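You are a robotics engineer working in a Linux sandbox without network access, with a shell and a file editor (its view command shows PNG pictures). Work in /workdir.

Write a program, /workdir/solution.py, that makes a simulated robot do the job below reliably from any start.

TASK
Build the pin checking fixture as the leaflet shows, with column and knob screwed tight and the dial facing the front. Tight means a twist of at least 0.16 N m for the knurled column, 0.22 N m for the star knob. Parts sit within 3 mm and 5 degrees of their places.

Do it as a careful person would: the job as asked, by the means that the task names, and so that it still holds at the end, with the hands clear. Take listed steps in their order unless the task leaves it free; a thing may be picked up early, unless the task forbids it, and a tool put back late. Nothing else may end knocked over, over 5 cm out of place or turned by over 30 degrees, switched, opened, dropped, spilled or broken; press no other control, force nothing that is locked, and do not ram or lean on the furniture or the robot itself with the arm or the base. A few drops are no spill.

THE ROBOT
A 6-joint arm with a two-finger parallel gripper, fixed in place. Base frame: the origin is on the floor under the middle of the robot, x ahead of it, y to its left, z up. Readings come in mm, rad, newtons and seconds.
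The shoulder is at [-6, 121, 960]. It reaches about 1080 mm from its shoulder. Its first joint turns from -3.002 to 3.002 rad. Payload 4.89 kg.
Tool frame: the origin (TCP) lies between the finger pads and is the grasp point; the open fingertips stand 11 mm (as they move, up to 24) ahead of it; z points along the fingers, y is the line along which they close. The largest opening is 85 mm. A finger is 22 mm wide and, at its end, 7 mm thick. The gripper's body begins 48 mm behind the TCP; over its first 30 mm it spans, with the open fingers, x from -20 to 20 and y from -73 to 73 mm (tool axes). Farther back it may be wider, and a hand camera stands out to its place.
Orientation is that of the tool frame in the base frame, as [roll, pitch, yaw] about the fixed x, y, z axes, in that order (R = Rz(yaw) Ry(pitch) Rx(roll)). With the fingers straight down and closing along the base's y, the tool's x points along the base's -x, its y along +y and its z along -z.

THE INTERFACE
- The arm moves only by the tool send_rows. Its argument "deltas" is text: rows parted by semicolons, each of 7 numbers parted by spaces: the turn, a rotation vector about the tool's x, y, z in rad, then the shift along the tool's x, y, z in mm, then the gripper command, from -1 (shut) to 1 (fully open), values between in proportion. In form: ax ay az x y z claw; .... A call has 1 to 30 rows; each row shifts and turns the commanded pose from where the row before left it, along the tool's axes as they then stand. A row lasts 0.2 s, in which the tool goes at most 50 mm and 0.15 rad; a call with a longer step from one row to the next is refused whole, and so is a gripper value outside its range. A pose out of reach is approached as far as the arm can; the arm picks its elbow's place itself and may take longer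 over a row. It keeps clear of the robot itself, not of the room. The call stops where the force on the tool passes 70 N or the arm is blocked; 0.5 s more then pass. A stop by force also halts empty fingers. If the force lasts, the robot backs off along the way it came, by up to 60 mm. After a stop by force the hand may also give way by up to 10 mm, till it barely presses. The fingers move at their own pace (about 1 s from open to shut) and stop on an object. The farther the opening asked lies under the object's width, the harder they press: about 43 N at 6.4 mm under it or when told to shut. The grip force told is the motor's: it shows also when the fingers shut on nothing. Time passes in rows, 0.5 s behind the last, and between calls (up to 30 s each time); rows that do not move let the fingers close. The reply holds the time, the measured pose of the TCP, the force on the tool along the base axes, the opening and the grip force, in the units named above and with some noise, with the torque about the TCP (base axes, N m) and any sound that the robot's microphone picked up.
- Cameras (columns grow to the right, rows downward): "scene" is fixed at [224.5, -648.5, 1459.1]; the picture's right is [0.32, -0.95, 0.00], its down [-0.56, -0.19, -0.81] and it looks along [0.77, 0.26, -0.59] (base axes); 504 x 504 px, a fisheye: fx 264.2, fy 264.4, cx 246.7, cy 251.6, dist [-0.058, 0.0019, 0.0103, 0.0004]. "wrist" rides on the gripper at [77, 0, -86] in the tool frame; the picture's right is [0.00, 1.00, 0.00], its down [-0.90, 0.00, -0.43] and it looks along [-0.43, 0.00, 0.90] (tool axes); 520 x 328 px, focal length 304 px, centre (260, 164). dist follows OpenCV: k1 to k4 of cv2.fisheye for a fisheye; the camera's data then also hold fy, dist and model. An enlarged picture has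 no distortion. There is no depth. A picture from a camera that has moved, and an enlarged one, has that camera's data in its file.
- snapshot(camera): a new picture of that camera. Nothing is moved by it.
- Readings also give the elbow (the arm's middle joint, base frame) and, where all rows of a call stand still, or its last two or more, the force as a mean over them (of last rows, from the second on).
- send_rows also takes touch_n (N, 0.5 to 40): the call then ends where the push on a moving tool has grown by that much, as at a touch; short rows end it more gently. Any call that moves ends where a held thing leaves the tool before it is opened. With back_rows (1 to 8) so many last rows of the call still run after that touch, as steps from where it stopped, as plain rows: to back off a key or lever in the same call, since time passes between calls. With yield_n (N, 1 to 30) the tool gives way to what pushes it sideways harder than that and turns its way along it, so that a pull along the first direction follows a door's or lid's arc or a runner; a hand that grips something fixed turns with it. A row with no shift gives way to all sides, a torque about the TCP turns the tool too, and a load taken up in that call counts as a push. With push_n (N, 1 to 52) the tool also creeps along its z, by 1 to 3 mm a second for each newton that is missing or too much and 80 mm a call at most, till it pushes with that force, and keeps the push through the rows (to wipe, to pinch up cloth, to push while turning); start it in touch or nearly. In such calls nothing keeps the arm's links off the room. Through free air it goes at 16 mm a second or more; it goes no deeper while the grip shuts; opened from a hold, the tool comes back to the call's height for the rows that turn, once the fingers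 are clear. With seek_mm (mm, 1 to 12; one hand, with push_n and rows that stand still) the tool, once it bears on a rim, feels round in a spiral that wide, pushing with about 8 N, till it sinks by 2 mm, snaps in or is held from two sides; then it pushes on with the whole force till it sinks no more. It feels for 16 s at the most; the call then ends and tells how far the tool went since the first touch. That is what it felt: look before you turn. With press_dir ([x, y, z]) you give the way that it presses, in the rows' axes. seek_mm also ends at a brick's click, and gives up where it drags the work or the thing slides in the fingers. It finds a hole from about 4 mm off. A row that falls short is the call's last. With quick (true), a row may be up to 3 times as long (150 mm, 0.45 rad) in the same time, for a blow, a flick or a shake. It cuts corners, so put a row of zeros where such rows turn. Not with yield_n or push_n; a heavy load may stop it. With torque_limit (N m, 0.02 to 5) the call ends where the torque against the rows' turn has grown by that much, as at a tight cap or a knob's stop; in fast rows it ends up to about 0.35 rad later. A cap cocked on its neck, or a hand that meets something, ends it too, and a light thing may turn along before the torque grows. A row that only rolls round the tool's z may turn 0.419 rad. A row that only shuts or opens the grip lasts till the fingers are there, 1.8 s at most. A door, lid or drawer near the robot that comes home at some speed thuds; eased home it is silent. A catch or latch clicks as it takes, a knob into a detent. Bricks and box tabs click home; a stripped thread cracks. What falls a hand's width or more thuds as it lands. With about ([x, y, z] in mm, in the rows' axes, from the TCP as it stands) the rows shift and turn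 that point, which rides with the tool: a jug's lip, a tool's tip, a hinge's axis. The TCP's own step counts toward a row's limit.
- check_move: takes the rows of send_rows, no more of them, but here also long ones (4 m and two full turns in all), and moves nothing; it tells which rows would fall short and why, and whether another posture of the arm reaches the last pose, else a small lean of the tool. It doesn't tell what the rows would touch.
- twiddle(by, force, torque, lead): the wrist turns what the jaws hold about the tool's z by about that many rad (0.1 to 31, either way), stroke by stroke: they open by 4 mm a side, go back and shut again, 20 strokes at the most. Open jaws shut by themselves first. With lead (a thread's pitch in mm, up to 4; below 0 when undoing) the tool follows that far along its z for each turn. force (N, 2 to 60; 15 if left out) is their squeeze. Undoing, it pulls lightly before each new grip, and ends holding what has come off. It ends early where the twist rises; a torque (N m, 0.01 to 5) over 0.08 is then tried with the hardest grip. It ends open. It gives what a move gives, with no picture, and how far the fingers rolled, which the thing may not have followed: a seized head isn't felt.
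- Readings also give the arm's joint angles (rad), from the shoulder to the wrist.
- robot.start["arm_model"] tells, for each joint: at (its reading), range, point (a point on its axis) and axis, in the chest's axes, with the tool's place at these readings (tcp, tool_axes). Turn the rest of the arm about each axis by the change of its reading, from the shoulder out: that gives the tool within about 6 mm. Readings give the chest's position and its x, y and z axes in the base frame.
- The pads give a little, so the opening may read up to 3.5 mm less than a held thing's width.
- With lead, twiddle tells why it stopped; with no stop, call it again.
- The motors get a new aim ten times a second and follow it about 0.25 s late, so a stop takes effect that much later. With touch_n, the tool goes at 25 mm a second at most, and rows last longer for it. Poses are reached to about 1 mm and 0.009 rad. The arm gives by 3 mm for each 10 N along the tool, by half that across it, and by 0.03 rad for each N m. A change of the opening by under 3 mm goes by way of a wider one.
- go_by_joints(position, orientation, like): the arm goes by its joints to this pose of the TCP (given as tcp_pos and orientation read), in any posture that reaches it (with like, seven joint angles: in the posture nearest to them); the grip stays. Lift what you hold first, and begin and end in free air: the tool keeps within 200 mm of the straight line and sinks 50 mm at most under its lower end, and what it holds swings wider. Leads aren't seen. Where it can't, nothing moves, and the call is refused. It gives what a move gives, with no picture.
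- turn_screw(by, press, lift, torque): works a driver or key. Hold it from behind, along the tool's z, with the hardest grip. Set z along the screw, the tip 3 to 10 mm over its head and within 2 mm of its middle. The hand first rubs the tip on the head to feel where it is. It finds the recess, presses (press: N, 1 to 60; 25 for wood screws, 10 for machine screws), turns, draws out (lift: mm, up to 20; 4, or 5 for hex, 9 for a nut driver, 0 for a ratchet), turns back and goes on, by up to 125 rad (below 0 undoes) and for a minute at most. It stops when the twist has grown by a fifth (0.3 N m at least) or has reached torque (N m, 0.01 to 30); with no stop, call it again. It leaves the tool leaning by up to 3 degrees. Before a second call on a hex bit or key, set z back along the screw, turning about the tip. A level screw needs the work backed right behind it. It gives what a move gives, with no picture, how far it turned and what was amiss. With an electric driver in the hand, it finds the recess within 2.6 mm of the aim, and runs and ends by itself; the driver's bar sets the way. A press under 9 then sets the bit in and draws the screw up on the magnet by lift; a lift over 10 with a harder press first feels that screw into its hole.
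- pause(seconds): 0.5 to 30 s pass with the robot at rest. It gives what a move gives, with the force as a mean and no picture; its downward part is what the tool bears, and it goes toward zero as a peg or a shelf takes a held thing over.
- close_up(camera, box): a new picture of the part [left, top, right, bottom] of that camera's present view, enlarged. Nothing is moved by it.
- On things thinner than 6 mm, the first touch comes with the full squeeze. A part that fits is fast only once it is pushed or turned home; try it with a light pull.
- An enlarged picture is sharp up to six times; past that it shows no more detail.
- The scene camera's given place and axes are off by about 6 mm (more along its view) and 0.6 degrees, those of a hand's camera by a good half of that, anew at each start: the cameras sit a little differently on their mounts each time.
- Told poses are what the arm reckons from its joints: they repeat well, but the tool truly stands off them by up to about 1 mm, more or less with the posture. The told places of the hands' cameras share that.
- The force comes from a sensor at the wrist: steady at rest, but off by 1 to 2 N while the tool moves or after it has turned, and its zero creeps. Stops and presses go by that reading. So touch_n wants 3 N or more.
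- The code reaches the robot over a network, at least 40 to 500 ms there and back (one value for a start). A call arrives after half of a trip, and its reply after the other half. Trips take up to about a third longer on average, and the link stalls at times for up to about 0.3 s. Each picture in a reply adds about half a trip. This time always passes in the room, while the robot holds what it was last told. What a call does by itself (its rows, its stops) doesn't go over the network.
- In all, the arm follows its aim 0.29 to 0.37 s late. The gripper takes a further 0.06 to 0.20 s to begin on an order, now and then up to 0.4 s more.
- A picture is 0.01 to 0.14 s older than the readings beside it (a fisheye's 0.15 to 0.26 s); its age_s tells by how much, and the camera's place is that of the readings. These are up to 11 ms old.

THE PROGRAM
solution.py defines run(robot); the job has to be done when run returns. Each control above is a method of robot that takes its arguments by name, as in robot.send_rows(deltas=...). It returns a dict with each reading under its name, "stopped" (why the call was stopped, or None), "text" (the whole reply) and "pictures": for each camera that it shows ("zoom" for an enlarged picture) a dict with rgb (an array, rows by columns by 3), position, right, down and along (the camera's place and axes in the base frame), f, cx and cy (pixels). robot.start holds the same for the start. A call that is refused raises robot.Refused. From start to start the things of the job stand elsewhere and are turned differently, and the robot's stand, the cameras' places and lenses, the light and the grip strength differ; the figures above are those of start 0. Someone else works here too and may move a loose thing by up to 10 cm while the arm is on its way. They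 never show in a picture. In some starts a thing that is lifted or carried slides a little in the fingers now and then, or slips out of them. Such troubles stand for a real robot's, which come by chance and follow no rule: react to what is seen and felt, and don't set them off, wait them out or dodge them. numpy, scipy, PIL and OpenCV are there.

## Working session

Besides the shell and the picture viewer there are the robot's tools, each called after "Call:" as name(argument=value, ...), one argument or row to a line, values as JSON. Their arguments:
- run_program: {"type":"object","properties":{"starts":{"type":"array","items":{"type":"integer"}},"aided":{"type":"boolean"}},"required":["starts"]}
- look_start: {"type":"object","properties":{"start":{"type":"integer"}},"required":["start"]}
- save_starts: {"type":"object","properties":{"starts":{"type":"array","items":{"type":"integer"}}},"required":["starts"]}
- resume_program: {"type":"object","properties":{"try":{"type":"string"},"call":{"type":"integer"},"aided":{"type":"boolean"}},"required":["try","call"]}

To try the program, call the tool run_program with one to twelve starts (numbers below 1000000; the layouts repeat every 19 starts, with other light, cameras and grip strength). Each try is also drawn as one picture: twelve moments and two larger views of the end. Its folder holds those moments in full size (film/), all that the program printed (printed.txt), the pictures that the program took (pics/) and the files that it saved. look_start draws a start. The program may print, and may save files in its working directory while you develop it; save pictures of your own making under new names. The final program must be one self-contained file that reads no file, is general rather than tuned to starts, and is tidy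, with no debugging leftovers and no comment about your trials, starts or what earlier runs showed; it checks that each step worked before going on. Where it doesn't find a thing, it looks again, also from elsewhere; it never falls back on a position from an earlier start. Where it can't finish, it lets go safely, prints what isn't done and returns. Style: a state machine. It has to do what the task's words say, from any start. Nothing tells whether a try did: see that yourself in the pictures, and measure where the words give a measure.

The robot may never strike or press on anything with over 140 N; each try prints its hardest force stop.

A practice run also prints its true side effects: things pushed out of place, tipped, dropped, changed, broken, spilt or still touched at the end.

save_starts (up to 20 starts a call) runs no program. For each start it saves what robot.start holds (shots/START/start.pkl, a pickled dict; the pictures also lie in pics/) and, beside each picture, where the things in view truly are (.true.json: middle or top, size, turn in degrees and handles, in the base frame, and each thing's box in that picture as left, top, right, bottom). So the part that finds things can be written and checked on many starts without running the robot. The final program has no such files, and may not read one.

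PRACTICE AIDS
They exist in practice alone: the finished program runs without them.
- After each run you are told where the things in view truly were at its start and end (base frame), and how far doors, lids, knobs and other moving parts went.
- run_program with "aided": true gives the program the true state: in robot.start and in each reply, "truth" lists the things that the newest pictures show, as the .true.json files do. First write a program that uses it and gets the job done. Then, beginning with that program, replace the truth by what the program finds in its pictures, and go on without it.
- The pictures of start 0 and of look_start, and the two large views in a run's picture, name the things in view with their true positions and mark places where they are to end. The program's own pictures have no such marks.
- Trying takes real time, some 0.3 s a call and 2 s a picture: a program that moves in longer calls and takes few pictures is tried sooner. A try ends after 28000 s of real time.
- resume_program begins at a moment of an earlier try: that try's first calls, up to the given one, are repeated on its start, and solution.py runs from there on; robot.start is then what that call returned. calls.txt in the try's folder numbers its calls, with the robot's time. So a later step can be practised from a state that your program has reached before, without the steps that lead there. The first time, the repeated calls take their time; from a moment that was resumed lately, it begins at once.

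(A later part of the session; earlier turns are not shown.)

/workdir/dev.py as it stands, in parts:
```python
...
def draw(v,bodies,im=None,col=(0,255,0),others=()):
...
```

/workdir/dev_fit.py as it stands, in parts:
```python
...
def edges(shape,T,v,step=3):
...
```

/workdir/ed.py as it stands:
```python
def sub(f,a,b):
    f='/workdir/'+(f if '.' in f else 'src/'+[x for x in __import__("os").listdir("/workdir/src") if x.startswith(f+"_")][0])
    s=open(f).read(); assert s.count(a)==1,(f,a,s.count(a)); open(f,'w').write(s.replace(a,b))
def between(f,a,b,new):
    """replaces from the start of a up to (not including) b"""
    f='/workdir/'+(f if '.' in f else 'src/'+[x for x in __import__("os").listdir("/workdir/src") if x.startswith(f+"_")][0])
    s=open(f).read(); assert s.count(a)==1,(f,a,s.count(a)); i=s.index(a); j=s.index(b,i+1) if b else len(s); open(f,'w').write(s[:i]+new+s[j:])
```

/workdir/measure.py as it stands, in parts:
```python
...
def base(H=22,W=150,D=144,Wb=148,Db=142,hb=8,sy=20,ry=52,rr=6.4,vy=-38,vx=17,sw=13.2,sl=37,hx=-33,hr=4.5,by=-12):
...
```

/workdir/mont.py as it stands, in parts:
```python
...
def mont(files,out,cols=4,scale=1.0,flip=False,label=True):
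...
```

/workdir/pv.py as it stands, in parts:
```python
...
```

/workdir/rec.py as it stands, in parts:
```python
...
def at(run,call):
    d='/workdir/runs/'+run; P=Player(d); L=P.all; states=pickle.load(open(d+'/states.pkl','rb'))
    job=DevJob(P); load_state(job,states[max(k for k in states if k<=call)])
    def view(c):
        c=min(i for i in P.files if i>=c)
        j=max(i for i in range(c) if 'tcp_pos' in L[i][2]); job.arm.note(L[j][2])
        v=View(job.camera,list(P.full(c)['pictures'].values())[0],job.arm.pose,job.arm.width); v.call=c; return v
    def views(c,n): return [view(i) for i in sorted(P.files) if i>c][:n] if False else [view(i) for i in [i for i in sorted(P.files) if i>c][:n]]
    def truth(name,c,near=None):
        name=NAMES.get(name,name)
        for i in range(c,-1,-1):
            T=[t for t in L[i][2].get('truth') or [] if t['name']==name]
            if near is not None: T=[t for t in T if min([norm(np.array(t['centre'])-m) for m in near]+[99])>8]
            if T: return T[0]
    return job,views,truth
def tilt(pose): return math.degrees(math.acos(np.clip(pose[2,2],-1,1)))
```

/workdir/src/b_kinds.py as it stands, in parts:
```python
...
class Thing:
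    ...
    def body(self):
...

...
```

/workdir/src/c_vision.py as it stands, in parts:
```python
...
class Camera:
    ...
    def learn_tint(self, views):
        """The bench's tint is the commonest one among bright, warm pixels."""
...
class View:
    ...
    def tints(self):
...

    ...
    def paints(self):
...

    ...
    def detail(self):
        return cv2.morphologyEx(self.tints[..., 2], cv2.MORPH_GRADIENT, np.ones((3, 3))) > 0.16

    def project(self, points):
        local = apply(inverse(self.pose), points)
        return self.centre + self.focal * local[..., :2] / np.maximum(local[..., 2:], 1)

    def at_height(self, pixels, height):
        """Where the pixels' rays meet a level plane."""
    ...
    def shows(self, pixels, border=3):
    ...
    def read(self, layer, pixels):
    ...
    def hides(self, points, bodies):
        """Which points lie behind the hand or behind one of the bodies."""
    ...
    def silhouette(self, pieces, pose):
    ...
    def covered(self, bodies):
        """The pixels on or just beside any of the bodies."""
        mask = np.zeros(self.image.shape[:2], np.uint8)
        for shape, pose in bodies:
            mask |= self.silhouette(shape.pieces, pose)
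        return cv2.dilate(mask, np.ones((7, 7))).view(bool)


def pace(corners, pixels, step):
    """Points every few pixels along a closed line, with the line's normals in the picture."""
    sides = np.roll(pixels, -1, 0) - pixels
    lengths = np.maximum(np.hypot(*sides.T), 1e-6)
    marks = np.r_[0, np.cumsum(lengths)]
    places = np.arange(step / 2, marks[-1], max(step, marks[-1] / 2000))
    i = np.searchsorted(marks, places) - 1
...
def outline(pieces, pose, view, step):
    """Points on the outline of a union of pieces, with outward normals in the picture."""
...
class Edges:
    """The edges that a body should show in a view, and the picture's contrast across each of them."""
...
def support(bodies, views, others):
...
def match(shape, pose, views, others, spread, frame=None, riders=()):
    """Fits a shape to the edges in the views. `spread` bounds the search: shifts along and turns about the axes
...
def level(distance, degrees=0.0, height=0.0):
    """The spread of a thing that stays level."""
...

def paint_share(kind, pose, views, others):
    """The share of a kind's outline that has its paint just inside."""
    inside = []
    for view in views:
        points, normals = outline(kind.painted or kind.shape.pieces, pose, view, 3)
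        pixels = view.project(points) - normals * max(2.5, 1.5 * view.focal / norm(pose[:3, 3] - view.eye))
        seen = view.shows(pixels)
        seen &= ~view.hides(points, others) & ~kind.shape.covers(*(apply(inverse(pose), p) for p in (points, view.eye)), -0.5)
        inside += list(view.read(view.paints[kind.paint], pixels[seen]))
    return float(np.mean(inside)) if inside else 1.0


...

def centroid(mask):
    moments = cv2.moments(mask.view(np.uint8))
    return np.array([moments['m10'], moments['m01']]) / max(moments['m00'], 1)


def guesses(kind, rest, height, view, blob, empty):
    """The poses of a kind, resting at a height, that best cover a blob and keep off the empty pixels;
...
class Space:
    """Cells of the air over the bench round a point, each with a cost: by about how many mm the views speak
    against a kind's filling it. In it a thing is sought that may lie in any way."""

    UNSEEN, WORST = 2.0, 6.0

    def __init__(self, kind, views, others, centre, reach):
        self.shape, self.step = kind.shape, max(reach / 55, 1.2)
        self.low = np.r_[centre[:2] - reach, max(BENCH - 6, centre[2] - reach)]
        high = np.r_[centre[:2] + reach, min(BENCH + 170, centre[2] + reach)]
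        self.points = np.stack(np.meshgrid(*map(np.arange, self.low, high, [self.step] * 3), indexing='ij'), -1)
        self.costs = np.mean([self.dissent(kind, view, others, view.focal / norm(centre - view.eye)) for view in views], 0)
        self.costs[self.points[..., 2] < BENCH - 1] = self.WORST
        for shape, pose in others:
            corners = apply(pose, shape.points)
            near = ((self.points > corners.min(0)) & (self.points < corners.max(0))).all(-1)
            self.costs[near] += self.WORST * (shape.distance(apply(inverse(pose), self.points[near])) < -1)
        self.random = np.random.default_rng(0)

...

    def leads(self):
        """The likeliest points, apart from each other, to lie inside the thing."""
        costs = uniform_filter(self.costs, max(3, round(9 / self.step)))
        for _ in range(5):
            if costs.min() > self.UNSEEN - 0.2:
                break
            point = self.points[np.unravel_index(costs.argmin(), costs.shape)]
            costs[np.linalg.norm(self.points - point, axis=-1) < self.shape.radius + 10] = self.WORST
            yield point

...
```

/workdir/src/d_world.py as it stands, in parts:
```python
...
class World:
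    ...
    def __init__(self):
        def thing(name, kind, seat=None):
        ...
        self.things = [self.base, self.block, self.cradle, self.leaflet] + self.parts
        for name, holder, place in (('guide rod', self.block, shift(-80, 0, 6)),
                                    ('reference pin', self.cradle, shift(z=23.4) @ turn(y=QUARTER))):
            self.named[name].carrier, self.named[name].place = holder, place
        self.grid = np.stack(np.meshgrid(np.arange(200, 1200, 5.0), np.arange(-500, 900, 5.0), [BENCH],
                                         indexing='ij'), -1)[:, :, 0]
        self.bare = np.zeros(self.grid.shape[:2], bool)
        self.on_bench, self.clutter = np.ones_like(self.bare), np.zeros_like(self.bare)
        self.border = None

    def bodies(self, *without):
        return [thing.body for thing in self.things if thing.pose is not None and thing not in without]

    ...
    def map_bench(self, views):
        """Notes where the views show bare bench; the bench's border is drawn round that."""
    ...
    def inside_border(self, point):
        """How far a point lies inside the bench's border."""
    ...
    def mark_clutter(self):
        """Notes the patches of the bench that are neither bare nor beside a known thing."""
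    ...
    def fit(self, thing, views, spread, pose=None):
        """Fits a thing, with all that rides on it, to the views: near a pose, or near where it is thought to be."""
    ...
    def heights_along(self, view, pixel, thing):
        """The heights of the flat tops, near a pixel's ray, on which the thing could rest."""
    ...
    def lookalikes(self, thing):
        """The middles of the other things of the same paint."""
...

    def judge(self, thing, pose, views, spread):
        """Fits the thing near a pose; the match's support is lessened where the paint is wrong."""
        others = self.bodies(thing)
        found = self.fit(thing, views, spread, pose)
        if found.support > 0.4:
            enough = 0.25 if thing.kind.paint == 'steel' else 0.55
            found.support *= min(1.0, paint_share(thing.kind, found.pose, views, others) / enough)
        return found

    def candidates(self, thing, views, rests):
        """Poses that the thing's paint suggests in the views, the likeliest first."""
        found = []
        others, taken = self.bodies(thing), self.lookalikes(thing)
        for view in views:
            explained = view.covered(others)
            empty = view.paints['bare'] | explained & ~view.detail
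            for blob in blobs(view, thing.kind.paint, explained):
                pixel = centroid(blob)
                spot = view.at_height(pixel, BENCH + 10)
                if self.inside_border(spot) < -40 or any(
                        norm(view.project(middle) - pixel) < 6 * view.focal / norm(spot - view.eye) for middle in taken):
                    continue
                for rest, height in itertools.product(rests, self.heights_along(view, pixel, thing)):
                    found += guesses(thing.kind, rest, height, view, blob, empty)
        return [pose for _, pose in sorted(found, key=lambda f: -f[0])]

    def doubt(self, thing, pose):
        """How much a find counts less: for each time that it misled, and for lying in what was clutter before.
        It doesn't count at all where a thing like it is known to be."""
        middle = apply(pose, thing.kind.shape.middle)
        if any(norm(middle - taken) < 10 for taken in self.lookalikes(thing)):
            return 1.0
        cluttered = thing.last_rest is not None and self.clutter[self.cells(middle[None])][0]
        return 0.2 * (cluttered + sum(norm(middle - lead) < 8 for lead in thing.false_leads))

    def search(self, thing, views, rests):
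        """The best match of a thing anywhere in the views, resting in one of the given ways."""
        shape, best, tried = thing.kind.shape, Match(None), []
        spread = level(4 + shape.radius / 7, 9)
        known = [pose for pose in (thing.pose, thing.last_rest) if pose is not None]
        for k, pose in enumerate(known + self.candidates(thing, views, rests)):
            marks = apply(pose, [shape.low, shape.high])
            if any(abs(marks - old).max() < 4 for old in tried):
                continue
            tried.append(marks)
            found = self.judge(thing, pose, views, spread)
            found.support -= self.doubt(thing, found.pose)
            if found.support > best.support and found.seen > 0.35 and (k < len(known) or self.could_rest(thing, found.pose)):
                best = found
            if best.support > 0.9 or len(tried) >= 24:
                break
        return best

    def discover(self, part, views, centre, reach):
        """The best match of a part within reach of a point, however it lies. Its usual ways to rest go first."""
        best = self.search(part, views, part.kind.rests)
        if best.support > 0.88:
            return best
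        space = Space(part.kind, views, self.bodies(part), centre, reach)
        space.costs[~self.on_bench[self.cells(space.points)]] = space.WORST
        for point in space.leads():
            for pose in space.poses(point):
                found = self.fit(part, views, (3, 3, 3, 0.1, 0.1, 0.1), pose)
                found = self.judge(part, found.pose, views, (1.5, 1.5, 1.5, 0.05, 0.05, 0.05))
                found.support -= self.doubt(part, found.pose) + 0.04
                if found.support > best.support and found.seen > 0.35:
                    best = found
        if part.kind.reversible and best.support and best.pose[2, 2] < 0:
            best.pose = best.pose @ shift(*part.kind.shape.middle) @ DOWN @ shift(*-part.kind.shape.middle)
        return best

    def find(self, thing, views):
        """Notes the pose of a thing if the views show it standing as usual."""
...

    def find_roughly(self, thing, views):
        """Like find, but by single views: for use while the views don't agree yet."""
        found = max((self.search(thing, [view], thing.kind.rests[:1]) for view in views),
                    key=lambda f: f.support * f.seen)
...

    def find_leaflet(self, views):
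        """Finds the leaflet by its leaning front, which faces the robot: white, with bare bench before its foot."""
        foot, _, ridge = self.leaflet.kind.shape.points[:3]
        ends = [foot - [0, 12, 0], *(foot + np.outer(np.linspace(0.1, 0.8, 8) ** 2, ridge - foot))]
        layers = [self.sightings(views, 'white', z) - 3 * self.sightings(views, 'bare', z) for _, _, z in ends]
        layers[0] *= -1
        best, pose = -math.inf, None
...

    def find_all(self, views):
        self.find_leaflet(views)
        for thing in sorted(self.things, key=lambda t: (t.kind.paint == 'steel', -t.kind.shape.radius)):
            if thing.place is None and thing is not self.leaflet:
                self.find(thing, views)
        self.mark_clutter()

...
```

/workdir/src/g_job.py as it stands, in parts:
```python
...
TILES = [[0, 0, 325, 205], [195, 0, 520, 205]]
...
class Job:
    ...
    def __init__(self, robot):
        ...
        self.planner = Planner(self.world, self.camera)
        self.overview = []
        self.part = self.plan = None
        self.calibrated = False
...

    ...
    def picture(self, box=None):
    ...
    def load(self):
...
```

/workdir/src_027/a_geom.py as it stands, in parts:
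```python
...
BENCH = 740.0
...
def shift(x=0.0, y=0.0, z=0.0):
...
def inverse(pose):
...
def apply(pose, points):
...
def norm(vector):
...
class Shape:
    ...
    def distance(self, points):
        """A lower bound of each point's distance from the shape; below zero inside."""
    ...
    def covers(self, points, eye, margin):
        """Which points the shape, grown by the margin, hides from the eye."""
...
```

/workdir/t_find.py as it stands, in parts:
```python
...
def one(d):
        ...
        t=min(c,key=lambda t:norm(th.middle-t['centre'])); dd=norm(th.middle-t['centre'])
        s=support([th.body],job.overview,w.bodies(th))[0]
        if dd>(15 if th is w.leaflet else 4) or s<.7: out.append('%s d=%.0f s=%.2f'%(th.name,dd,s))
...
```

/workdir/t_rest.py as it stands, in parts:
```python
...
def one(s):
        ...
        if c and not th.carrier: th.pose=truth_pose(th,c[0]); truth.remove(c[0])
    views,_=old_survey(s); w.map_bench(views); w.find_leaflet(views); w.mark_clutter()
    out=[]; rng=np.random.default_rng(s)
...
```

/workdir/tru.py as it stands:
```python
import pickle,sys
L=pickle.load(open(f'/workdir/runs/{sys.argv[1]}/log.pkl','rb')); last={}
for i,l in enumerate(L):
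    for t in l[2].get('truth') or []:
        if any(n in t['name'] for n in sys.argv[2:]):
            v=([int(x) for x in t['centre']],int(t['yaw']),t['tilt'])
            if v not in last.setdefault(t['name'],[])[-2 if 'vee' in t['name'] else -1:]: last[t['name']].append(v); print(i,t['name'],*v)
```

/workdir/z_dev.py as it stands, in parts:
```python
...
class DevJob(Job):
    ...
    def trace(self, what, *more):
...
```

View /workdir/pics/d.png

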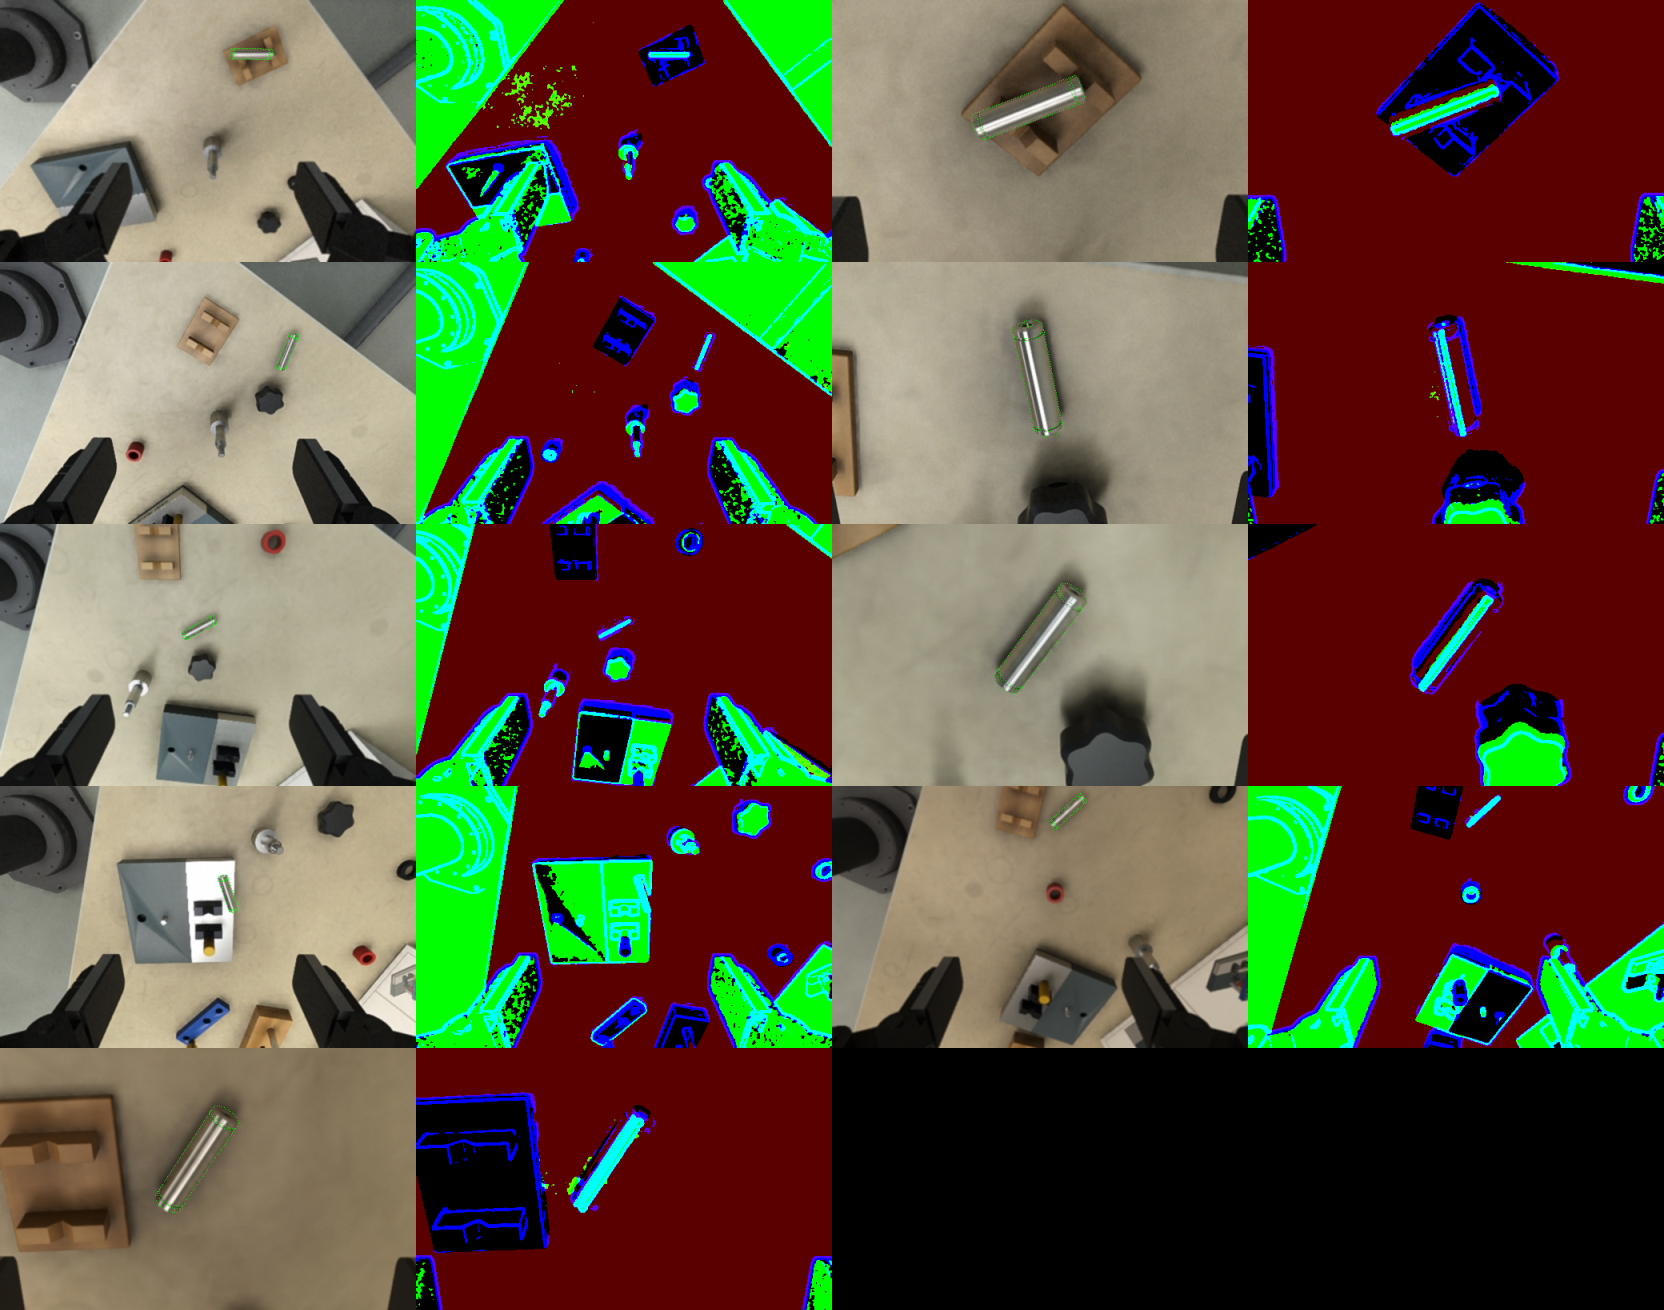

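```bash
cd /workdir; export OMP_NUM_THREADS=1; python - <<'E'
from ed import sub, between
sub('c','''        return cv2.morphologyEx(self.tints[..., 2], cv2.MORPH_GRADIENT, np.ones((3, 3))) > 0.16
''','''        return cv2.morphologyEx(self.tints[..., 2], cv2.MORPH_GRADIENT, np.ones((3, 3))) > 0.16

    @functools.cached_property
    def glints(self):
        return self.detail & self.paints['steel']
''')
sub('c','''        return cv2.dilate(mask, np.ones((7, 7))).view(bool)

''','''        return cv2.dilate(mask, np.ones((7, 7))).view(bool)

    def lines(self, body):
        """The pixels on or just beside the edges of a body."""
        mask = np.zeros(self.image.shape[:2], np.uint8)
        mask[tuple(np.round(self.project(Edges(self, body, [], 0).points)).astype(int).T[::-1])] = 1
        return cv2.dilate(mask, np.ones((7, 7))).view(bool)

''')
between('c','def paint_share(','def centroid(','''def paint_borne_out(kind, pose, views, others):
    """From 0 to 1, how well a kind's paint shows just inside its outline. Steel mirrors its surroundings there,
    so it is known by the glints anywhere on it."""
    painted, enough = [], 0.12 if kind.paint == 'steel' else 0.55
    for view in views:
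        if kind.paint == 'steel':
            painted += list(view.glints[view.silhouette(kind.shape.pieces, pose)])
            continue
        points, normals = outline(kind.painted or kind.shape.pieces, pose, view, 3)
        pixels = view.project(points) - normals * max(2.5, 1.5 * view.focal / norm(pose[:3, 3] - view.eye))
        behind = kind.shape.covers(apply(inverse(pose), points), apply(inverse(pose), view.eye), -0.5)
        painted += list(view.read(view.paints[kind.paint], pixels[view.shows(pixels) & ~behind & ~view.hides(points, others)]))
    return min(1.0, np.mean(painted) / enough) if painted else 1.0


def blobs(mask):
    """The patches of a mask, each with its holes filled."""
    for contour in cv2.findContours(mask.view(np.uint8), cv2.RETR_EXTERNAL, cv2.CHAIN_APPROX_SIMPLE)[0]:
        if cv2.contourArea(contour) > 25:
            yield cv2.drawContours(np.zeros(mask.shape, np.uint8), [contour], 0, 1, -1).view(bool)


''')
between('c','    def __init__(self, kind, views, others, centre, reach):','    def leads(self):','''    def __init__(self, shape, traces, others, centre, reach):
        """`traces` are pairs of a view and the mask of its pixels that may belong to the shape."""
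        self.shape, self.step = shape, max(reach / 55, 1.2)
        self.low = np.r_[centre[:2] - reach, max(BENCH - 6, centre[2] - reach)]
        high = np.r_[centre[:2] + reach, min(BENCH + 170, centre[2] + reach)]
        self.points = np.stack(np.meshgrid(*map(np.arange, self.low, high, [self.step] * 3), indexing='ij'), -1)
        self.costs = np.mean([self.dissent(view, mask, others, view.focal / norm(centre - view.eye))
                              for view, mask in traces], 0)
        self.costs[self.points[..., 2] < BENCH - 1] = self.WORST
        for other, pose in others:
            corners = apply(pose, other.points)
            near = ((self.points > corners.min(0)) & (self.points < corners.max(0))).all(-1)
            self.costs[near] += self.WORST * (other.distance(apply(inverse(pose), self.points[near])) < -1)
        self.random = np.random.default_rng(0)

    def dissent(self, view, mask, others, scale):
        """Each cell's distance, in a view, from the patches of a mask that aren't too large."""
        hidden = view.covered(view.hand + [body for body in others if not 60 < body[0].radius < 150])
        beside = np.ones(mask.shape, np.uint8)
        for blob in blobs(mask):
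            beside[blob] = blob.sum() > 6 * (self.shape.radius * scale) ** 2
        costs = np.minimum(cv2.distanceTransform(beside, cv2.DIST_L2, 3), self.WORST * scale) / scale
        costs[hidden] = np.minimum(costs[hidden], self.UNSEEN)
        pixels = view.project(self.points)
        return np.where(view.shows(pixels), view.read(costs, pixels), self.UNSEEN + 1)

''')
sub('c',"against a kind's filling it.","against a shape's filling it.")
between('d','    def judge(self','    def search(self','''    def judge(self, thing, pose, views, spread):
        """Fits the thing near a pose; the match's support is lessened where the paint is wrong."""
        found = self.fit(thing, views, spread, pose)
        if found.support > 0.3:
            found.support *= paint_borne_out(thing.kind, found.pose, views, self.bodies(thing))
        return found

    def traces(self, thing, view, paint, gaps=9):
        """The pixels of a paint that may belong to a thing. On the bench any sharp detail may be steel, with gaps
        of some pixels in it; on the base and the holders, any glint away from the base's edges."""
        mask = view.paints[paint]
        if paint == 'steel':
            mask = (mask | view.detail) & ~view.covered(self.bodies(thing))
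            if thing.last_rest is not None:
                mask |= view.glints & ~view.covered(self.bodies(thing, self.base, self.block, self.cradle))
                mask &= ~view.lines(self.base.body)
        if paint in ('steel', 'dark', 'white'):
            mask = mask & ~view.covered(view.hand)
        mask = cv2.morphologyEx(mask.view(np.uint8), cv2.MORPH_OPEN, np.ones((2, 2)))
        return cv2.morphologyEx(mask, cv2.MORPH_CLOSE, np.ones((gaps, gaps) if paint == 'steel' else (3, 3))).view(bool)

    def candidates(self, thing, views, rests):
        """Poses that the thing's paint suggests in the views, the likeliest first."""
        found, taken = [], self.lookalikes(thing)
        for view in views:
            empty = view.paints['bare'] | view.covered(self.bodies(thing)) & ~view.detail
            for blob in blobs(self.traces(thing, view, thing.kind.paint)):
                pixel = centroid(blob)
                spot = view.at_height(pixel, BENCH + 10)
                if self.inside_border(spot) < -40 or any(
                        norm(view.project(middle) - pixel) < 6 * view.focal / norm(spot - view.eye) for middle in taken):
                    continue
                for rest, height in itertools.product(rests, self.heights_along(view, pixel, thing)):
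                    found += guesses(thing.kind, rest, height, view, blob, empty)
        return [pose for _, pose in sorted(found, key=lambda f: -f[0])]

    def doubt(self, thing, pose):
        """How much a find counts less: for each time that it misled, and for being there already in the survey
        if the thing was elsewhere then. It doesn't count at all where a thing like it is known to be."""
        shape = thing.kind.shape
        middle = apply(pose, shape.middle)
        if any(norm(middle - taken) < 10 for taken in self.lookalikes(thing)):
            return 1.0
        doubt = 0.2 * sum(norm(middle - lead) < 8 for lead in thing.false_leads)
        if thing.last_rest is not None and norm(middle - apply(thing.last_rest, shape.middle)) > shape.radius:
            doubt += np.clip(support([(shape, pose)], self.overview, [])[0] - 0.35, 0, 0.3)
        return doubt

''')
sub('d','''        space = Space(part.kind, views, self.bodies(part), centre, reach)
''','''        paints = {part.kind.paint, 'steel' if part.kind.painted else part.kind.paint}
        traces = [(view, np.any([self.traces(part, view, paint, round(6 * view.focal / norm(centre - view.eye)) | 1)
                                 for paint in paints], 0)) for view in views]
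        space = Space(part.kind.shape, traces, self.bodies(part), centre, reach)
''')
sub('d','''        self.border = None

''','''        self.border = None
        self.overview = []      # the views of the survey

''')
import re
s=open('src/g_job.py').read()
s=s.replace("        self.overview = []\n        self.part","        self.part").replace("self.overview","self.world.overview").replace("world.find_roughly(base, self.world.overview)","world.find_roughly(base)").replace("world.find_leaflet(self.world.overview)","world.find_leaflet()").replace("world.find_all(self.world.overview)","world.find_all()")
s=s.replace("""        self.world.overview = []
        aside =""","""        views, aside = [],""").replace("self.world.overview += [self.picture(tile)","views += [self.picture(tile)").replace("""        self.camera.learn_tint(self.world.overview)
        self.world.map_bench(self.world.overview)
""","""        self.camera.learn_tint(views)
        self.world.map_bench(views)
        self.world.overview = views
""")
open('src/g_job.py','w').write(s)
sub('d','''    def find_roughly(self, thing, views):
        """Like find, but by single views: for use while the views don't agree yet."""
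        found = max((self.search(thing, [view], thing.kind.rests[:1]) for view in views),''','''    def find_roughly(self, thing):
        """Finds a thing by single views of the survey: for use while these don't agree yet."""
        found = max((self.search(thing, [view], thing.kind.rests[:1]) for view in self.overview),''')
sub('d','''    def find_leaflet(self, views):
        """Finds the leaflet by its leaning front, which faces the robot: white, with bare bench before its foot."""
        foot, _, ridge = self.leaflet.kind.shape.points[:3]
''','''    def find_leaflet(self):
        """Finds the leaflet by its leaning front, which faces the robot: white, with bare bench before its foot."""
        views, (foot, _, ridge) = self.overview, self.leaflet.kind.shape.points[:3]
''')
sub('d','''    def find_all(self, views):
        self.find_leaflet(views)''','''    def find_all(self):
        self.find_leaflet()''')
sub('d','''                self.find(thing, views)
        self.mark_clutter()''','''                self.find(thing, self.overview)
        self.mark_clutter()''')
sub('rec.py','''    return job,views,truth''','''    first=max([i for i,l in enumerate(L[:60]) if l[0]=='close_up' and l[1]['box']==TILES[0]][::6])
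    job.world.overview=views(first-1,12)
    return job,views,truth''')
E
sed -i 's/w.find_leaflet(views)/w.overview=views; w.find_leaflet()/' t_plan.py t_rest.py; sed -i 's/job.overview/w.overview/' t_find.py
cat > t_hunt.py <<'E'
"""python t_hunt.py [filter]: all recorded first hunts and examinations, against the truth"""
from rec import *
import re
from multiprocessing import Pool
def cases():
    for d in sorted(glob.glob('runs/0[23]*')):
        if d<'runs/027' or not os.path.exists(d+'/trace.txt'): continue
        run=os.path.basename(d); last=None; n=0
        for l in open(d+'/trace.txt'):
            m=re.match(r'>> (hunt|examine) (.*) call (\d+)',l)
            if l.startswith(('>> lift','>> verify')): n=0
            if m and all(a in run+m.group(2) for a in sys.argv[1:]):
                n+=1
                if n<=2: yield run,m.group(1),m.group(2),int(m.group(3))
def one(case):
    run,what,name,c=case
    job,views,truth=at(run,c); w=job.world; th=w.named[name]; V=views(c,3); th.false_leads=[]
    t=truth(name,V[-1].call,w.lookalikes(th)); 
    if t is None: return None
    true=np.array(t['centre'],float); centre=V[1].at_height(V[1].centre,BENCH+20 if what=='hunt' else true[2])
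    if norm(centre-true)>(200 if what=='hunt' else 15): return None
    th.carrier=th.place=None; t0=time.time()
    f=w.discover(th,V,centre,230 if what=='hunt' else th.kind.shape.radius+22)
    if f.pose is None: return '%s %s %s %d NONE'%case
    th.pose=f.pose; d=norm(th.middle-true); dt=abs(tilt(f.pose)-t['tilt']); dt=min(dt,abs(180-tilt(f.pose)-t['tilt'])) if th.kind.reversible else dt
    if 'dial' in name: dt=0
    return '%s %s %s %d '%case+'%.0fs s=%.2f d=%.1f tilt %.0f/%d'%(time.time()-t0,f.support,d,tilt(f.pose),t['tilt'])+(' BAD' if d>(12 if what=='hunt' else 2.5) or what!='hunt' and dt>5 else '')
if __name__=='__main__':
    with Pool(2) as p:
        R=[r for r in p.imap(one,list(cases())) if r]
    low=[r for r in R if 'BAD' in r or 'NONE' in r or float(re.search(r's=(\S+)',r).group(1))<float(os.environ.get('LOW',.78))]
    print('\n'.join(low)); print(len(R),'cases')
E
sed -n '/def survey/,/def choose/p' src/g_job.py; LOW=2 python t_hunt.py pin
```

```text
    def survey(self):
        """Looks over the whole bench."""
        self.arm.set_opening(OPEN)
        views, aside = [], 35 * ((self.visits['survey', None] - 1) % 3)
        for x, y, tilt in STATIONS:
            self.travel(shift(x + aside / 2, y - aside, BENCH + 370) @ turn(y=-tilt * DEGREE) @ DOWN)
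            views += [self.picture(tile) for tile in TILES]
        self.camera.learn_tint(views)
        self.world.map_bench(views)
        self.world.overview = views
        return self.calibrate

    def calibrate(self):
        """Learns from views of the base how the camera sits; then finds all else in the survey's pictures."""
        world, base = self.world, self.world.base
        world.find_roughly(base)
        if base.pose is None:
            raise Trouble('the base is not seen')
        world.find_leaflet()
        views = []
        for height, rolls in ((215, (-2.1, 0, 2.1)), (135, (2.1, 0, -2.1))):
            for roll in rolls:
                over = shift(*base.middle[:2], BENCH + height) @ DOWN
                self.travel(self.planner.within_reach(np.r_[Posture(over).polar[:5], roll]))
                views.append(self.close_up(base))
        fit = calibrate(self.camera, base, views)
        self.trace('calibration', fit)
        if fit < 0.7:
            self.camera.correction = np.eye(4)
            raise Trouble('the views of the base do not agree')
        self.calibrated = True
        world.map_bench(views)
        world.find_all()
        return self.choose

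    def choose(self):
027_start11 hunt reference pin 439 6s s=0.71 d=8.2 tilt 17/90
027_start11 hunt reference pin 453 12s s=0.76 d=2.9 tilt 89/90
027_start13 hunt reference pin 159 19s s=0.71 d=339.4 tilt 90/90 BAD
027_start13 hunt reference pin 188 17s s=0.61 d=4.9 tilt 16/90
027_start13 hunt reference pin 214 6s s=0.77 d=53.4 tilt 90/90 BAD
028_start38 hunt reference pin 153 14s s=0.67 d=4.9 tilt 90/90
028_start38 examine reference pin 159 13s s=0.75 d=0.4 tilt 90/90
028_start42 hunt reference pin 204 15s s=0.76 d=19.7 tilt 90/87 BAD
028_start42 examine reference pin 210 17s s=0.78 d=0.5 tilt 87/87
028_start43 hunt reference pin 230 4s s=0.89 d=0.5 tilt 90/90
028_start43 examine reference pin 236 5s s=0.86 d=0.1 tilt 90/90
028_start45 hunt reference pin 196 21s s=0.79 d=2.6 tilt 89/90
028_start45 examine reference pin 202 8s s=0.84 d=0.6 tilt 90/90
028_start52 hunt reference pin 150 4s s=0.89 d=0.9 tilt 90/90
14 cases
```

```bash
cd /workdir; export OMP_NUM_THREADS=1; python - <<'E'
from ed import sub, between
sub('d','''    def search(self, thing, views, rests):
        """The best match of a thing anywhere in the views, resting in one of the given ways."""''','''    def search(self, thing, views, rests, *likely):
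        """The best match of a thing anywhere in the views: at a likely pose, or resting in one of the given ways."""''')
sub('d','(thing.pose, thing.last_rest) if pose','(thing.pose, thing.last_rest, *likely) if pose')
sub('d','best = self.search(part, views, part.kind.rests)','best = self.search(part, views, part.kind.rests, self.base.pose @ part.seat)')
sub('g','if thing.pose is None and thing is self.part:','if thing.pose is None and thing is self.part and world.base.pose is not None:')
E
time python t_hunt.py
```

```text
027_start11 hunt reference pin 439 4s s=0.71 d=8.2 tilt 17/90
027_start11 hunt reference pin 453 11s s=0.76 d=2.9 tilt 89/90
027_start12 hunt brass bush 432 1s s=0.58 d=1.0 tilt 90/90
027_start13 hunt reference pin 159 15s s=0.71 d=3.4 tilt 90/90
027_start13 hunt reference pin 188 18s s=0.74 d=0.9 tilt 90/90
027_start13 hunt reference pin 214 5s s=0.77 d=53.4 tilt 90/90 BAD
028_start38 hunt reference pin 153 13s s=0.67 d=4.9 tilt 90/90
028_start38 examine reference pin 159 10s s=0.75 d=0.4 tilt 90/90
028_start38 hunt guide rod 261 6s s=0.73 d=0.8 tilt 0/0
028_start38 examine guide rod 267 3s s=0.55 d=0.7 tilt 0/0
028_start40 hunt left vee block 48 10s s=0.62 d=1.7 tilt 113/0
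028_start40 hunt brass bush 510 5s s=0.72 d=0.3 tilt 0/0
028_start40 examine brass bush 516 2s s=0.77 d=1.1 tilt 7/0 BAD
028_start41 hunt brass bush 542 6s s=0.70 d=0.8 tilt 0/0
028_start42 hunt reference pin 204 15s s=0.76 d=19.7 tilt 90/87 BAD
028_start44 hunt right vee block 150 12s s=0.52 d=341.6 tilt 125/90 BAD
028_start49 hunt gauge arm 352 18s s=0.76 d=2.7 tilt 46/15
028_start49 examine gauge arm 358 18s s=0.75 d=1.6 tilt 59/15 BAD
98 cases
real	4m16.553s
user	8m16.826s
sys	0m3.260s
```

```bash
cd /workdir; export OMP_NUM_THREADS=1; grep -B3 -A12 "DROP knurled" runs/028_start51/trace.txt | cut -c1-150 | tail -5;  sed -n '/DROP knurled/,/no way/p' runs/028_start51/trace.txt | cut -c1-170 | tail -22; python tru.py 028_start51 column washer; sed -n '/DROP gauge arm/,/no way/p' runs/028_start50/trace.txt | cut -c1-170 | grep -E "plan|exam|no way"; C=4 S=0.8 python pv.py 028_start51 216 218 220 256 028_start50 375 377 379 418
```

```text
>> inspect knurled column call 222 t=476
   base s=0.92 seen=1.00 [483.27 356.79 739.99  88.25]
   inspect s=1.00 seen=0.46 [-0.07 -0.03 -0.08  0.   -0.01 -0.02] left vee block
   inspect s=0.99 seen=0.45 [ 0.08 -0.1  -0.12  0.02  0.01 -0.01] right vee block
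   inspect s=0.97 seen=1.00 [ 0.04 -0.09 -0.2  -0.01 -0.04  0.  ] end stop
>> inspect knurled column call 222 t=476
   base s=0.92 seen=1.00 [483.27 356.79 739.99  88.25]
   inspect s=1.00 seen=0.46 [-0.07 -0.03 -0.08  0.   -0.01 -0.02] left vee block
   inspect s=0.99 seen=0.45 [ 0.08 -0.1  -0.12  0.02  0.01 -0.01] right vee block
   inspect s=0.97 seen=1.00 [ 0.04 -0.09 -0.2  -0.01 -0.04  0.  ] end stop
   inspect s=0.80 seen=1.00 [ 0.1   0.17 -0.07 -0.    0.01  0.06] reference pin
>> choose knurled column call 229 t=504
>> prepare knurled column call 229 t=504
   plan thick washer MOVE w 26 open 42 lean pick 0 tips [ 0.  -0.   1.5] goal [ 490. -215.  740.    0.    0.    0.]
>> aim thick washer call 229 t=504
   aim s=0.97 seen=1.00 [ 0.03  0.24  0.41 -0.   -0.    0.47]
>> grip thick washer call 233 t=515
   grip off [ 0.6  -0.28  0.38 -0.08 -0.09 -0.22] F [-0.71  0.66  1.18] w 25.9  
   load s=0.99 seen=0.58 [-0.37  0.04 -0.11 -0.01 -0.03  0.01]
>> lift thick washer call 238 t=526
>> set_down thick washer call 239 t=529
   load s=1.00 seen=0.69 [-0.15  0.07 -0.12  0.03 -0.01  0.  ]
   load s=1.00 seen=0.70 [ 0.11  0.08 -0.45  0.03  0.64 -0.  ]
   set down off [ 1.02 -0.59  0.31  0.14 -0.02  0.21] F [ 1.2 -1.5  0.4] w 25.2 stopped in row 12: touch 
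>> choose thick washer call 247 t=551
>> prepare knurled column call 247 t=551
knurled column, prepare: there is no way to grip it
0 thick washer [666, 325, 744] -56 0
0 knurled column [765, 305, 783] -96 0
204 knurled column [765, 305, 809] -96 0
205 knurled column [637, 346, 962] -60 0
206 knurled column [692, 369, 751] -73 97
237 thick washer [666, 325, 745] -55 0
239 thick washer [666, 325, 770] -55 0
239 knurled column [692, 369, 751] -74 97
240 thick washer [490, -216, 804] -42 0
242 thick washer [491, -216, 752] -42 0
243 thick washer [491, -216, 745] -42 0
244 thick washer [491, -216, 744] -42 0
>> examine gauge arm call 374 t=848
   examine 0.97 [553. 158. 771.] tilt 0 TRUE d=1.0 tilt 0
   plan thick washer MOVE w 26 open 42 lean pick 0 tips [ 0.  -0.   1.5] goal [ 500. -310.  740.    0.    0.  135.]
gauge arm, prepare: there is no way to grip it
```

View /workdir/pics/d.png

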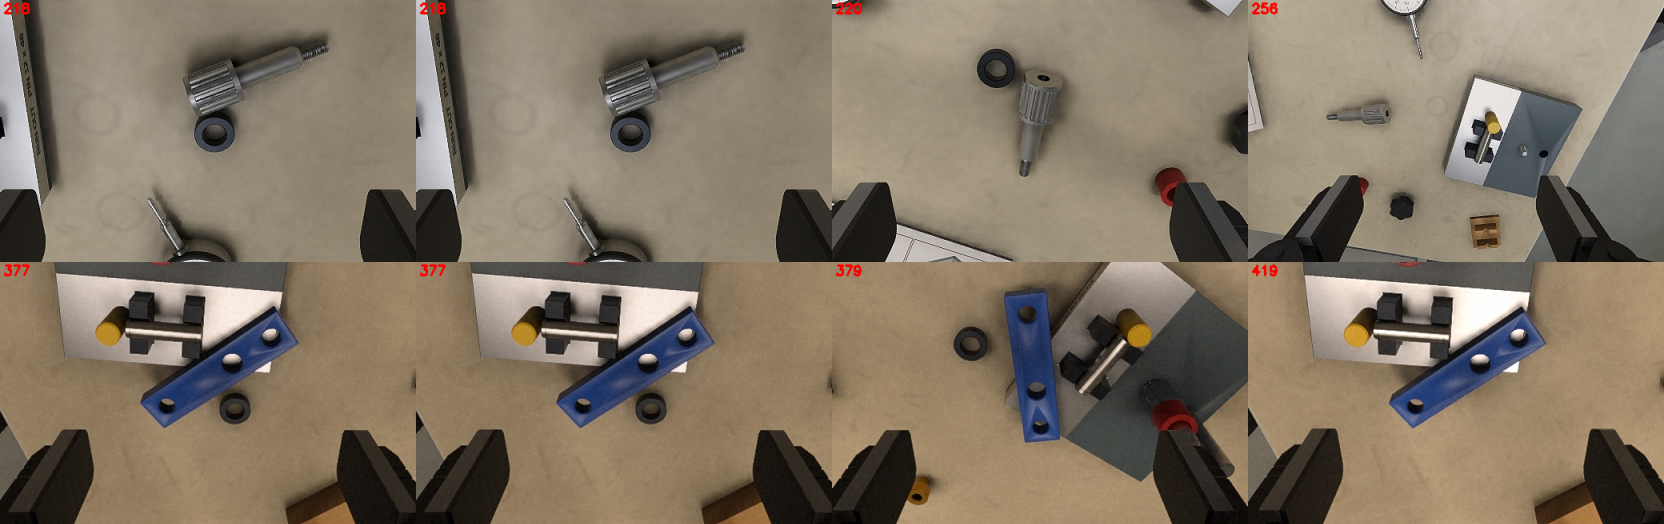

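```bash
cd /workdir; export OMP_NUM_THREADS=1; python - <<'E'
import pickle
L=pickle.load(open('runs/028_start38/log.pkl','rb'))
for i,l in enumerate(L):
    if 'refused' in l[2]:
        print(i,l[2],l[1]['deltas'][:200]); 
        for k in (2,1): print(L[i-k][0],{a:str(b)[-150:] for a,b in L[i-k][1].items()},L[i-k][2].get('stopped'),L[i-k][2].get('tcp_pos'))
E
python tru.py 028_start38 sleeve | head -8; sed -n '/>> locate dial/,$p' runs/028_start41/trace.txt | grep -vE "^>> (choose|prep|rec)|^   (base|insp)" | cut -c1-150 | head -70;  python tru.py 028_start41 dial | tr '\n' ';'
```

```text
324 {'refused': 'row 1 steps farther than a row can; nothing moved'} 0.003 -0.000 0.104 -82.100 -57.900 1.000 -0.718;-0.001 -0.000 0.038 -27.800 -20.100 -0.100 -0.718;-0.001 -0.000 0.038 -27.800 -20.700 -0.100 -0.718;0.000 -0.000 -0.000 -0.000 0.000 0.000 -0.718
send_rows {'deltas': '00 -3.700 -1.000;0.000 0.000 0.000 -0.000 0.000 -3.700 -1.000;0.000 0.000 0.000 -0.000 0.000 -3.700 -1.000;0.000 0.000 0.000 -0.000 0.000 0.000 -1.000'} None [611.7, 344.7, 793.6]
send_rows {'deltas': '000;-0.001 0.000 0.038 -27.800 -17.900 -0.000 -1.000;-0.000 0.000 0.038 -27.800 -18.500 -0.000 -1.000;-0.001 0.000 0.038 -27.800 -18.900 -0.100 -1.000'} stopped in row 7: the held thing left the tool; the commanded pose is now the measured one [633.1, 319.1, 946.3]
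0 height sleeve [612, 345, 750] -26 0
322 height sleeve [611, 345, 776] -26 0
323 height sleeve [612, 345, 750] -29 0
356 height sleeve [612, 345, 776] -29 0
357 height sleeve [727, 178, 889] 64 0
359 height sleeve [726, 179, 875] 65 0
362 height sleeve [727, 179, 863] 65 0
363 height sleeve [727, 178, 863] 65 0
>> locate dial gauge call 591 t=1474
   plan dial gauge FIT w 56 open 72 lean pick 60 tips [ -0.   -1.5 -10.4] goal [  0. -38. 129.   0.   0.   0.]
>> aim dial gauge call 593 t=1478
   aim s=0.69 seen=1.00 [ 0.19  0.09 -1.17 -0.    0.    0.07]
>> examine dial gauge call 597 t=1487
   examine 0.9 [629. 279. 750.] tilt 90 TRUE d=0.6 tilt 90
   plan dial gauge FIT w 56 open 72 lean pick 60 tips [ -0.   -1.5 -10.4] goal [  0. -38. 129.   0.   0.   0.]
>> aim dial gauge call 604 t=1506
   aim s=0.69 seen=1.00 [-0.01  0.05  0.47 -0.    0.   -0.  ]
dial gauge, aim: it is not where it was seen
>> hunt dial gauge call 611 t=1524
>> examine dial gauge call 618 t=1542
   examine 0.75 [607. 313. 750.] tilt 90 TRUE d=39.8 tilt 90
   plan dial gauge FIT w 56 open 72 lean pick 60 tips [ -0.   -1.5 -10.4] goal [  0. -38. 129.   0.   0.   0.]
>> aim dial gauge call 625 t=1565
   aim s=0.52 seen=1.00 [ 0.39  0.44 -0.92 -0.    0.   -0.13]
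dial gauge, aim: it is not where it was seen
>> hunt dial gauge call 632 t=1607
>> examine dial gauge call 638 t=1620
   examine 0.73 [617. 316. 750.] tilt 90 TRUE d=38.4 tilt 90
   plan dial gauge FIT w 56 open 72 lean pick 60 tips [  2.7  -1.5 -10. ] goal [  0. -38. 129.   0.   0.   0.]
>> aim dial gauge call 644 t=1639
   aim s=0.57 seen=1.00 [ 0.51  0.18 -1.02 -0.    0.   -1.17]
>> grip dial gauge call 648 t=1668
   grip off [ 0.09  0.25  0.27  0.06  0.18 -0.08] F [-0.29  0.89  0.35] w 55.1  
   load s=0.75 seen=0.90 [-0.37  0.26 -0.26 -0.02  0.03 -0.03]
>> lift dial gauge call 653 t=1679
>> carry dial gauge call 654 t=1682
   load s=0.82 seen=0.90 [-0.2   0.29 -0.32 -0.02  0.   -0.05]
   load s=0.84 seen=0.89 [ 0.09  0.28 -0.73 -0.02 -0.51 -0.05]
>> seat dial gauge call 660 t=1694
   hover off [-0.01 -2.01 47.61  0.59  0.26 -0.14] F [4.3 5.4 7.8] w 55.1  
   touch off [ 0.39 -1.61 -3.09  0.59  0.26 -0.02] F [-0.6  0.8 -0.9] w 55.1  
   load s=0.91 seen=0.79 [-0.16  0.28 -0.34 -0.01  0.08 -0.08]
   load s=0.90 seen=0.79 [ 0.11  0.28 -0.72 -0.   -0.27 -0.07]
>> release dial gauge call 666 t=1714
>> verify dial gauge call 670 t=1722
   verify s=0.27 seen=1.00 [ 1.54 -3.67 -4.1  -0.62 -0.4   0.45] dial gauge misfit 4.5 mm 4.1 up 0.9 deg
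dial gauge: it is not seen in its place
>> hunt dial gauge call 676 t=1728
>> examine dial gauge call 682 t=1747
   examine 0.91 [ 642. -146.  750.] tilt 90 TRUE d=0.6 tilt 90
   plan dial gauge FIT w 56 open 72 lean pick 45 tips [  4.2  -2.6 -15.7] goal [  0. -38. 129.  -0.   0. -75.]
>> aim dial gauge call 689 t=1770
   aim s=0.74 seen=1.00 [-0.22  0.44 -0.18 -0.    0.    0.05]
>> grip dial gauge call 693 t=1779
   grip off [-0.03  0.4   1.05  0.24 -0.14 -0.25] F [ 0.41 -0.21  1.97] w 55.1  
   load s=0.86 seen=0.84 [-0.24  0.22 -0.09  0.18 -0.06 -0.25]
>> lift dial gauge call 698 t=1789
>> carry dial gauge call 699 t=1792
   load s=0.99 seen=0.85 [-0.19  0.25 -0.04  0.23 -0.03 -0.33]
   load s=0.98 seen=0.84 [-0.1   0.24 -0.14  0.24 -0.21 -0.32]
>> seat dial gauge call 704 t=1800
   hover off [ 0.04  0.28 48.36 -0.23  0.1   0.09] F [-2.3 -5.8 -2. ] w 55.1  
   touch off [ 0.24  0.48 -0.74 -0.1  -0.02  0.05] F [0.3 0.5 2.4] w 55.1  
   load s=0.98 seen=0.72 [-0.15  0.25 -0.06  0.14 -0.01 -0.22]
   load s=0.98 seen=0.72 [-0.07  0.25 -0.13  0.15  0.09 -0.22]
>> release dial gauge call 710 t=1820
>> verify dial gauge call 714 t=1828
   verify s=0.74 seen=1.00 [ 0.15  0.01 -0.55  0.08 -0.33  0.5 ] dial gauge misfit 0.7 mm 0.5 up 74.5 deg
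dial gauge: it sits 0.9 mm and 74.5 degrees off its place
   IN-HAND error (tool frame) [-0.22 -0.31  0.  ] tilt 0.4
   plan dial gauge FIT w 56 open 72 lean pick 0 tips [ 0.  -7.5 -7. ] goal [ -0. -38. 129.   0.   0.   0.]
>> aim dial gauge call 720 t=1836
   aim s=0.74 seen=0.93 [ 0.68 -0.08  0.11  3.45  3.62 -0.06]
>> grip dial gauge call 724 t=1843
   grip off [ 0.33 -0.19  0.37  0.18  0.12  0.07] F [-0.63  0.25  0.17] w 55.4  
   load s=0.84 seen=0.90 [-0.61  0.25  0.31  0.   -0.74  0.07]
>> lift dial gauge call 729 t=1854
>> seat dial gauge call 729 t=1854
0 dial gauge [629, 280, 750] 33 90;652 dial gauge [630, 280, 750] 32 90;654 dial gauge [629, 280, 776] 32 90;655 dial gauge [611, 60, 1015] 169 173;656 dial gauge [575, -16, 970] -149 149;658 dial gauge [577, -16, 948] -149 149;661 dial gauge [576, -17, 935] -149 148;662 dial gauge [577, -19, 934] -149 149;663 dial gauge [577, -18, 911] -149 149;664 dial gauge [577, -19, 887] -149 149;665 dial gauge [577, -18, 883] -149 149;667 dial gauge [580, -30, 880] -156 144;668 dial gauge [581, -32, 879] -161 144;669 dial gauge [642, -145, 750] 29 90;699 dial gauge [642, -145, 776] 29 90;700 dial gauge [585, -10, 932] -44 1;702 dial gauge [586, -11, 910] -44 0;703 dial gauge [586, -11, 909] -44 0;705 dial gauge [585, -11, 898] -44 0;706 dial gauge [585, -10, 897] -44 1;707 dial gauge [586, -10, 874] -44 1;708 dial gauge [586, -10, 850] -44 1;709 dial gauge [586, -10, 848] -44 0;711 dial gauge [585, -11, 848] -44 0;728 dial gauge [586, -11, 848] -44 0;730 dial gauge [585, -11, 849] 31 4;731 dial gauge [587, -10, 849] 31 5;734 dial gauge [588, -9, 848] 31 0;753 dial gauge [587, -10, 849] 31 0;754 dial gauge [585, -11, 849] 31 1;755 dial gauge [585, -11, 849] 31 0;757 dial gauge [585, -11, 848] 31 0;
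```

```bash
cd /workdir; export OMP_NUM_THREADS=1; cat > dbg1.py <<'E'
from rec import *
job,views,truth=at('028_start41',604); w=job.world; th=w.named['dial gauge']; ims=[]
for v in views(604,2)+views(597,3):
    f=w.fit(th,[v],level(2,2,1)); print(v.call,support([th.body],[v],w.bodies(th)),f.support); ims.append(draw(v,[th.body]))
job,views,truth=at('028_start38',267); w=job.world; th=w.named['guide rod']; t=truth('guide rod',273); p=shift(*t['centre'])@shift(z=-42.5)
V=views(267,3); f=w.fit(th,V,level(2),p); print(f.support,[(round(v.glints[m].mean(),2),round(v.paints['steel'][m].mean(),2)) for v in V for m in [v.silhouette(th.kind.shape.pieces,f.pose)]],w.doubt(th,f.pose)); ims.append(draw(V[0],[(th.kind.shape,f.pose)]))
mont(ims,'pics/d.png',3,1)
E
python dbg1.py
```

```text
606 (0.7473305463790894, np.float64(1.0)) 0.8624811172485352
608 (0.4137416183948517, np.float64(1.0)) 0.8903889656066895
600 (0.9264085292816162, np.float64(1.0)) 0.9083160161972046
602 (0.8630696535110474, np.float64(1.0)) 0.854772686958313
604 (0.916110634803772, np.float64(1.0)) 0.9126935005187988
0.7669873237609863 [(np.float64(0.1), np.float64(0.22)), (np.float64(0.05), np.float64(0.2)), (np.float64(0.11), np.float64(0.23))] 0.0
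```

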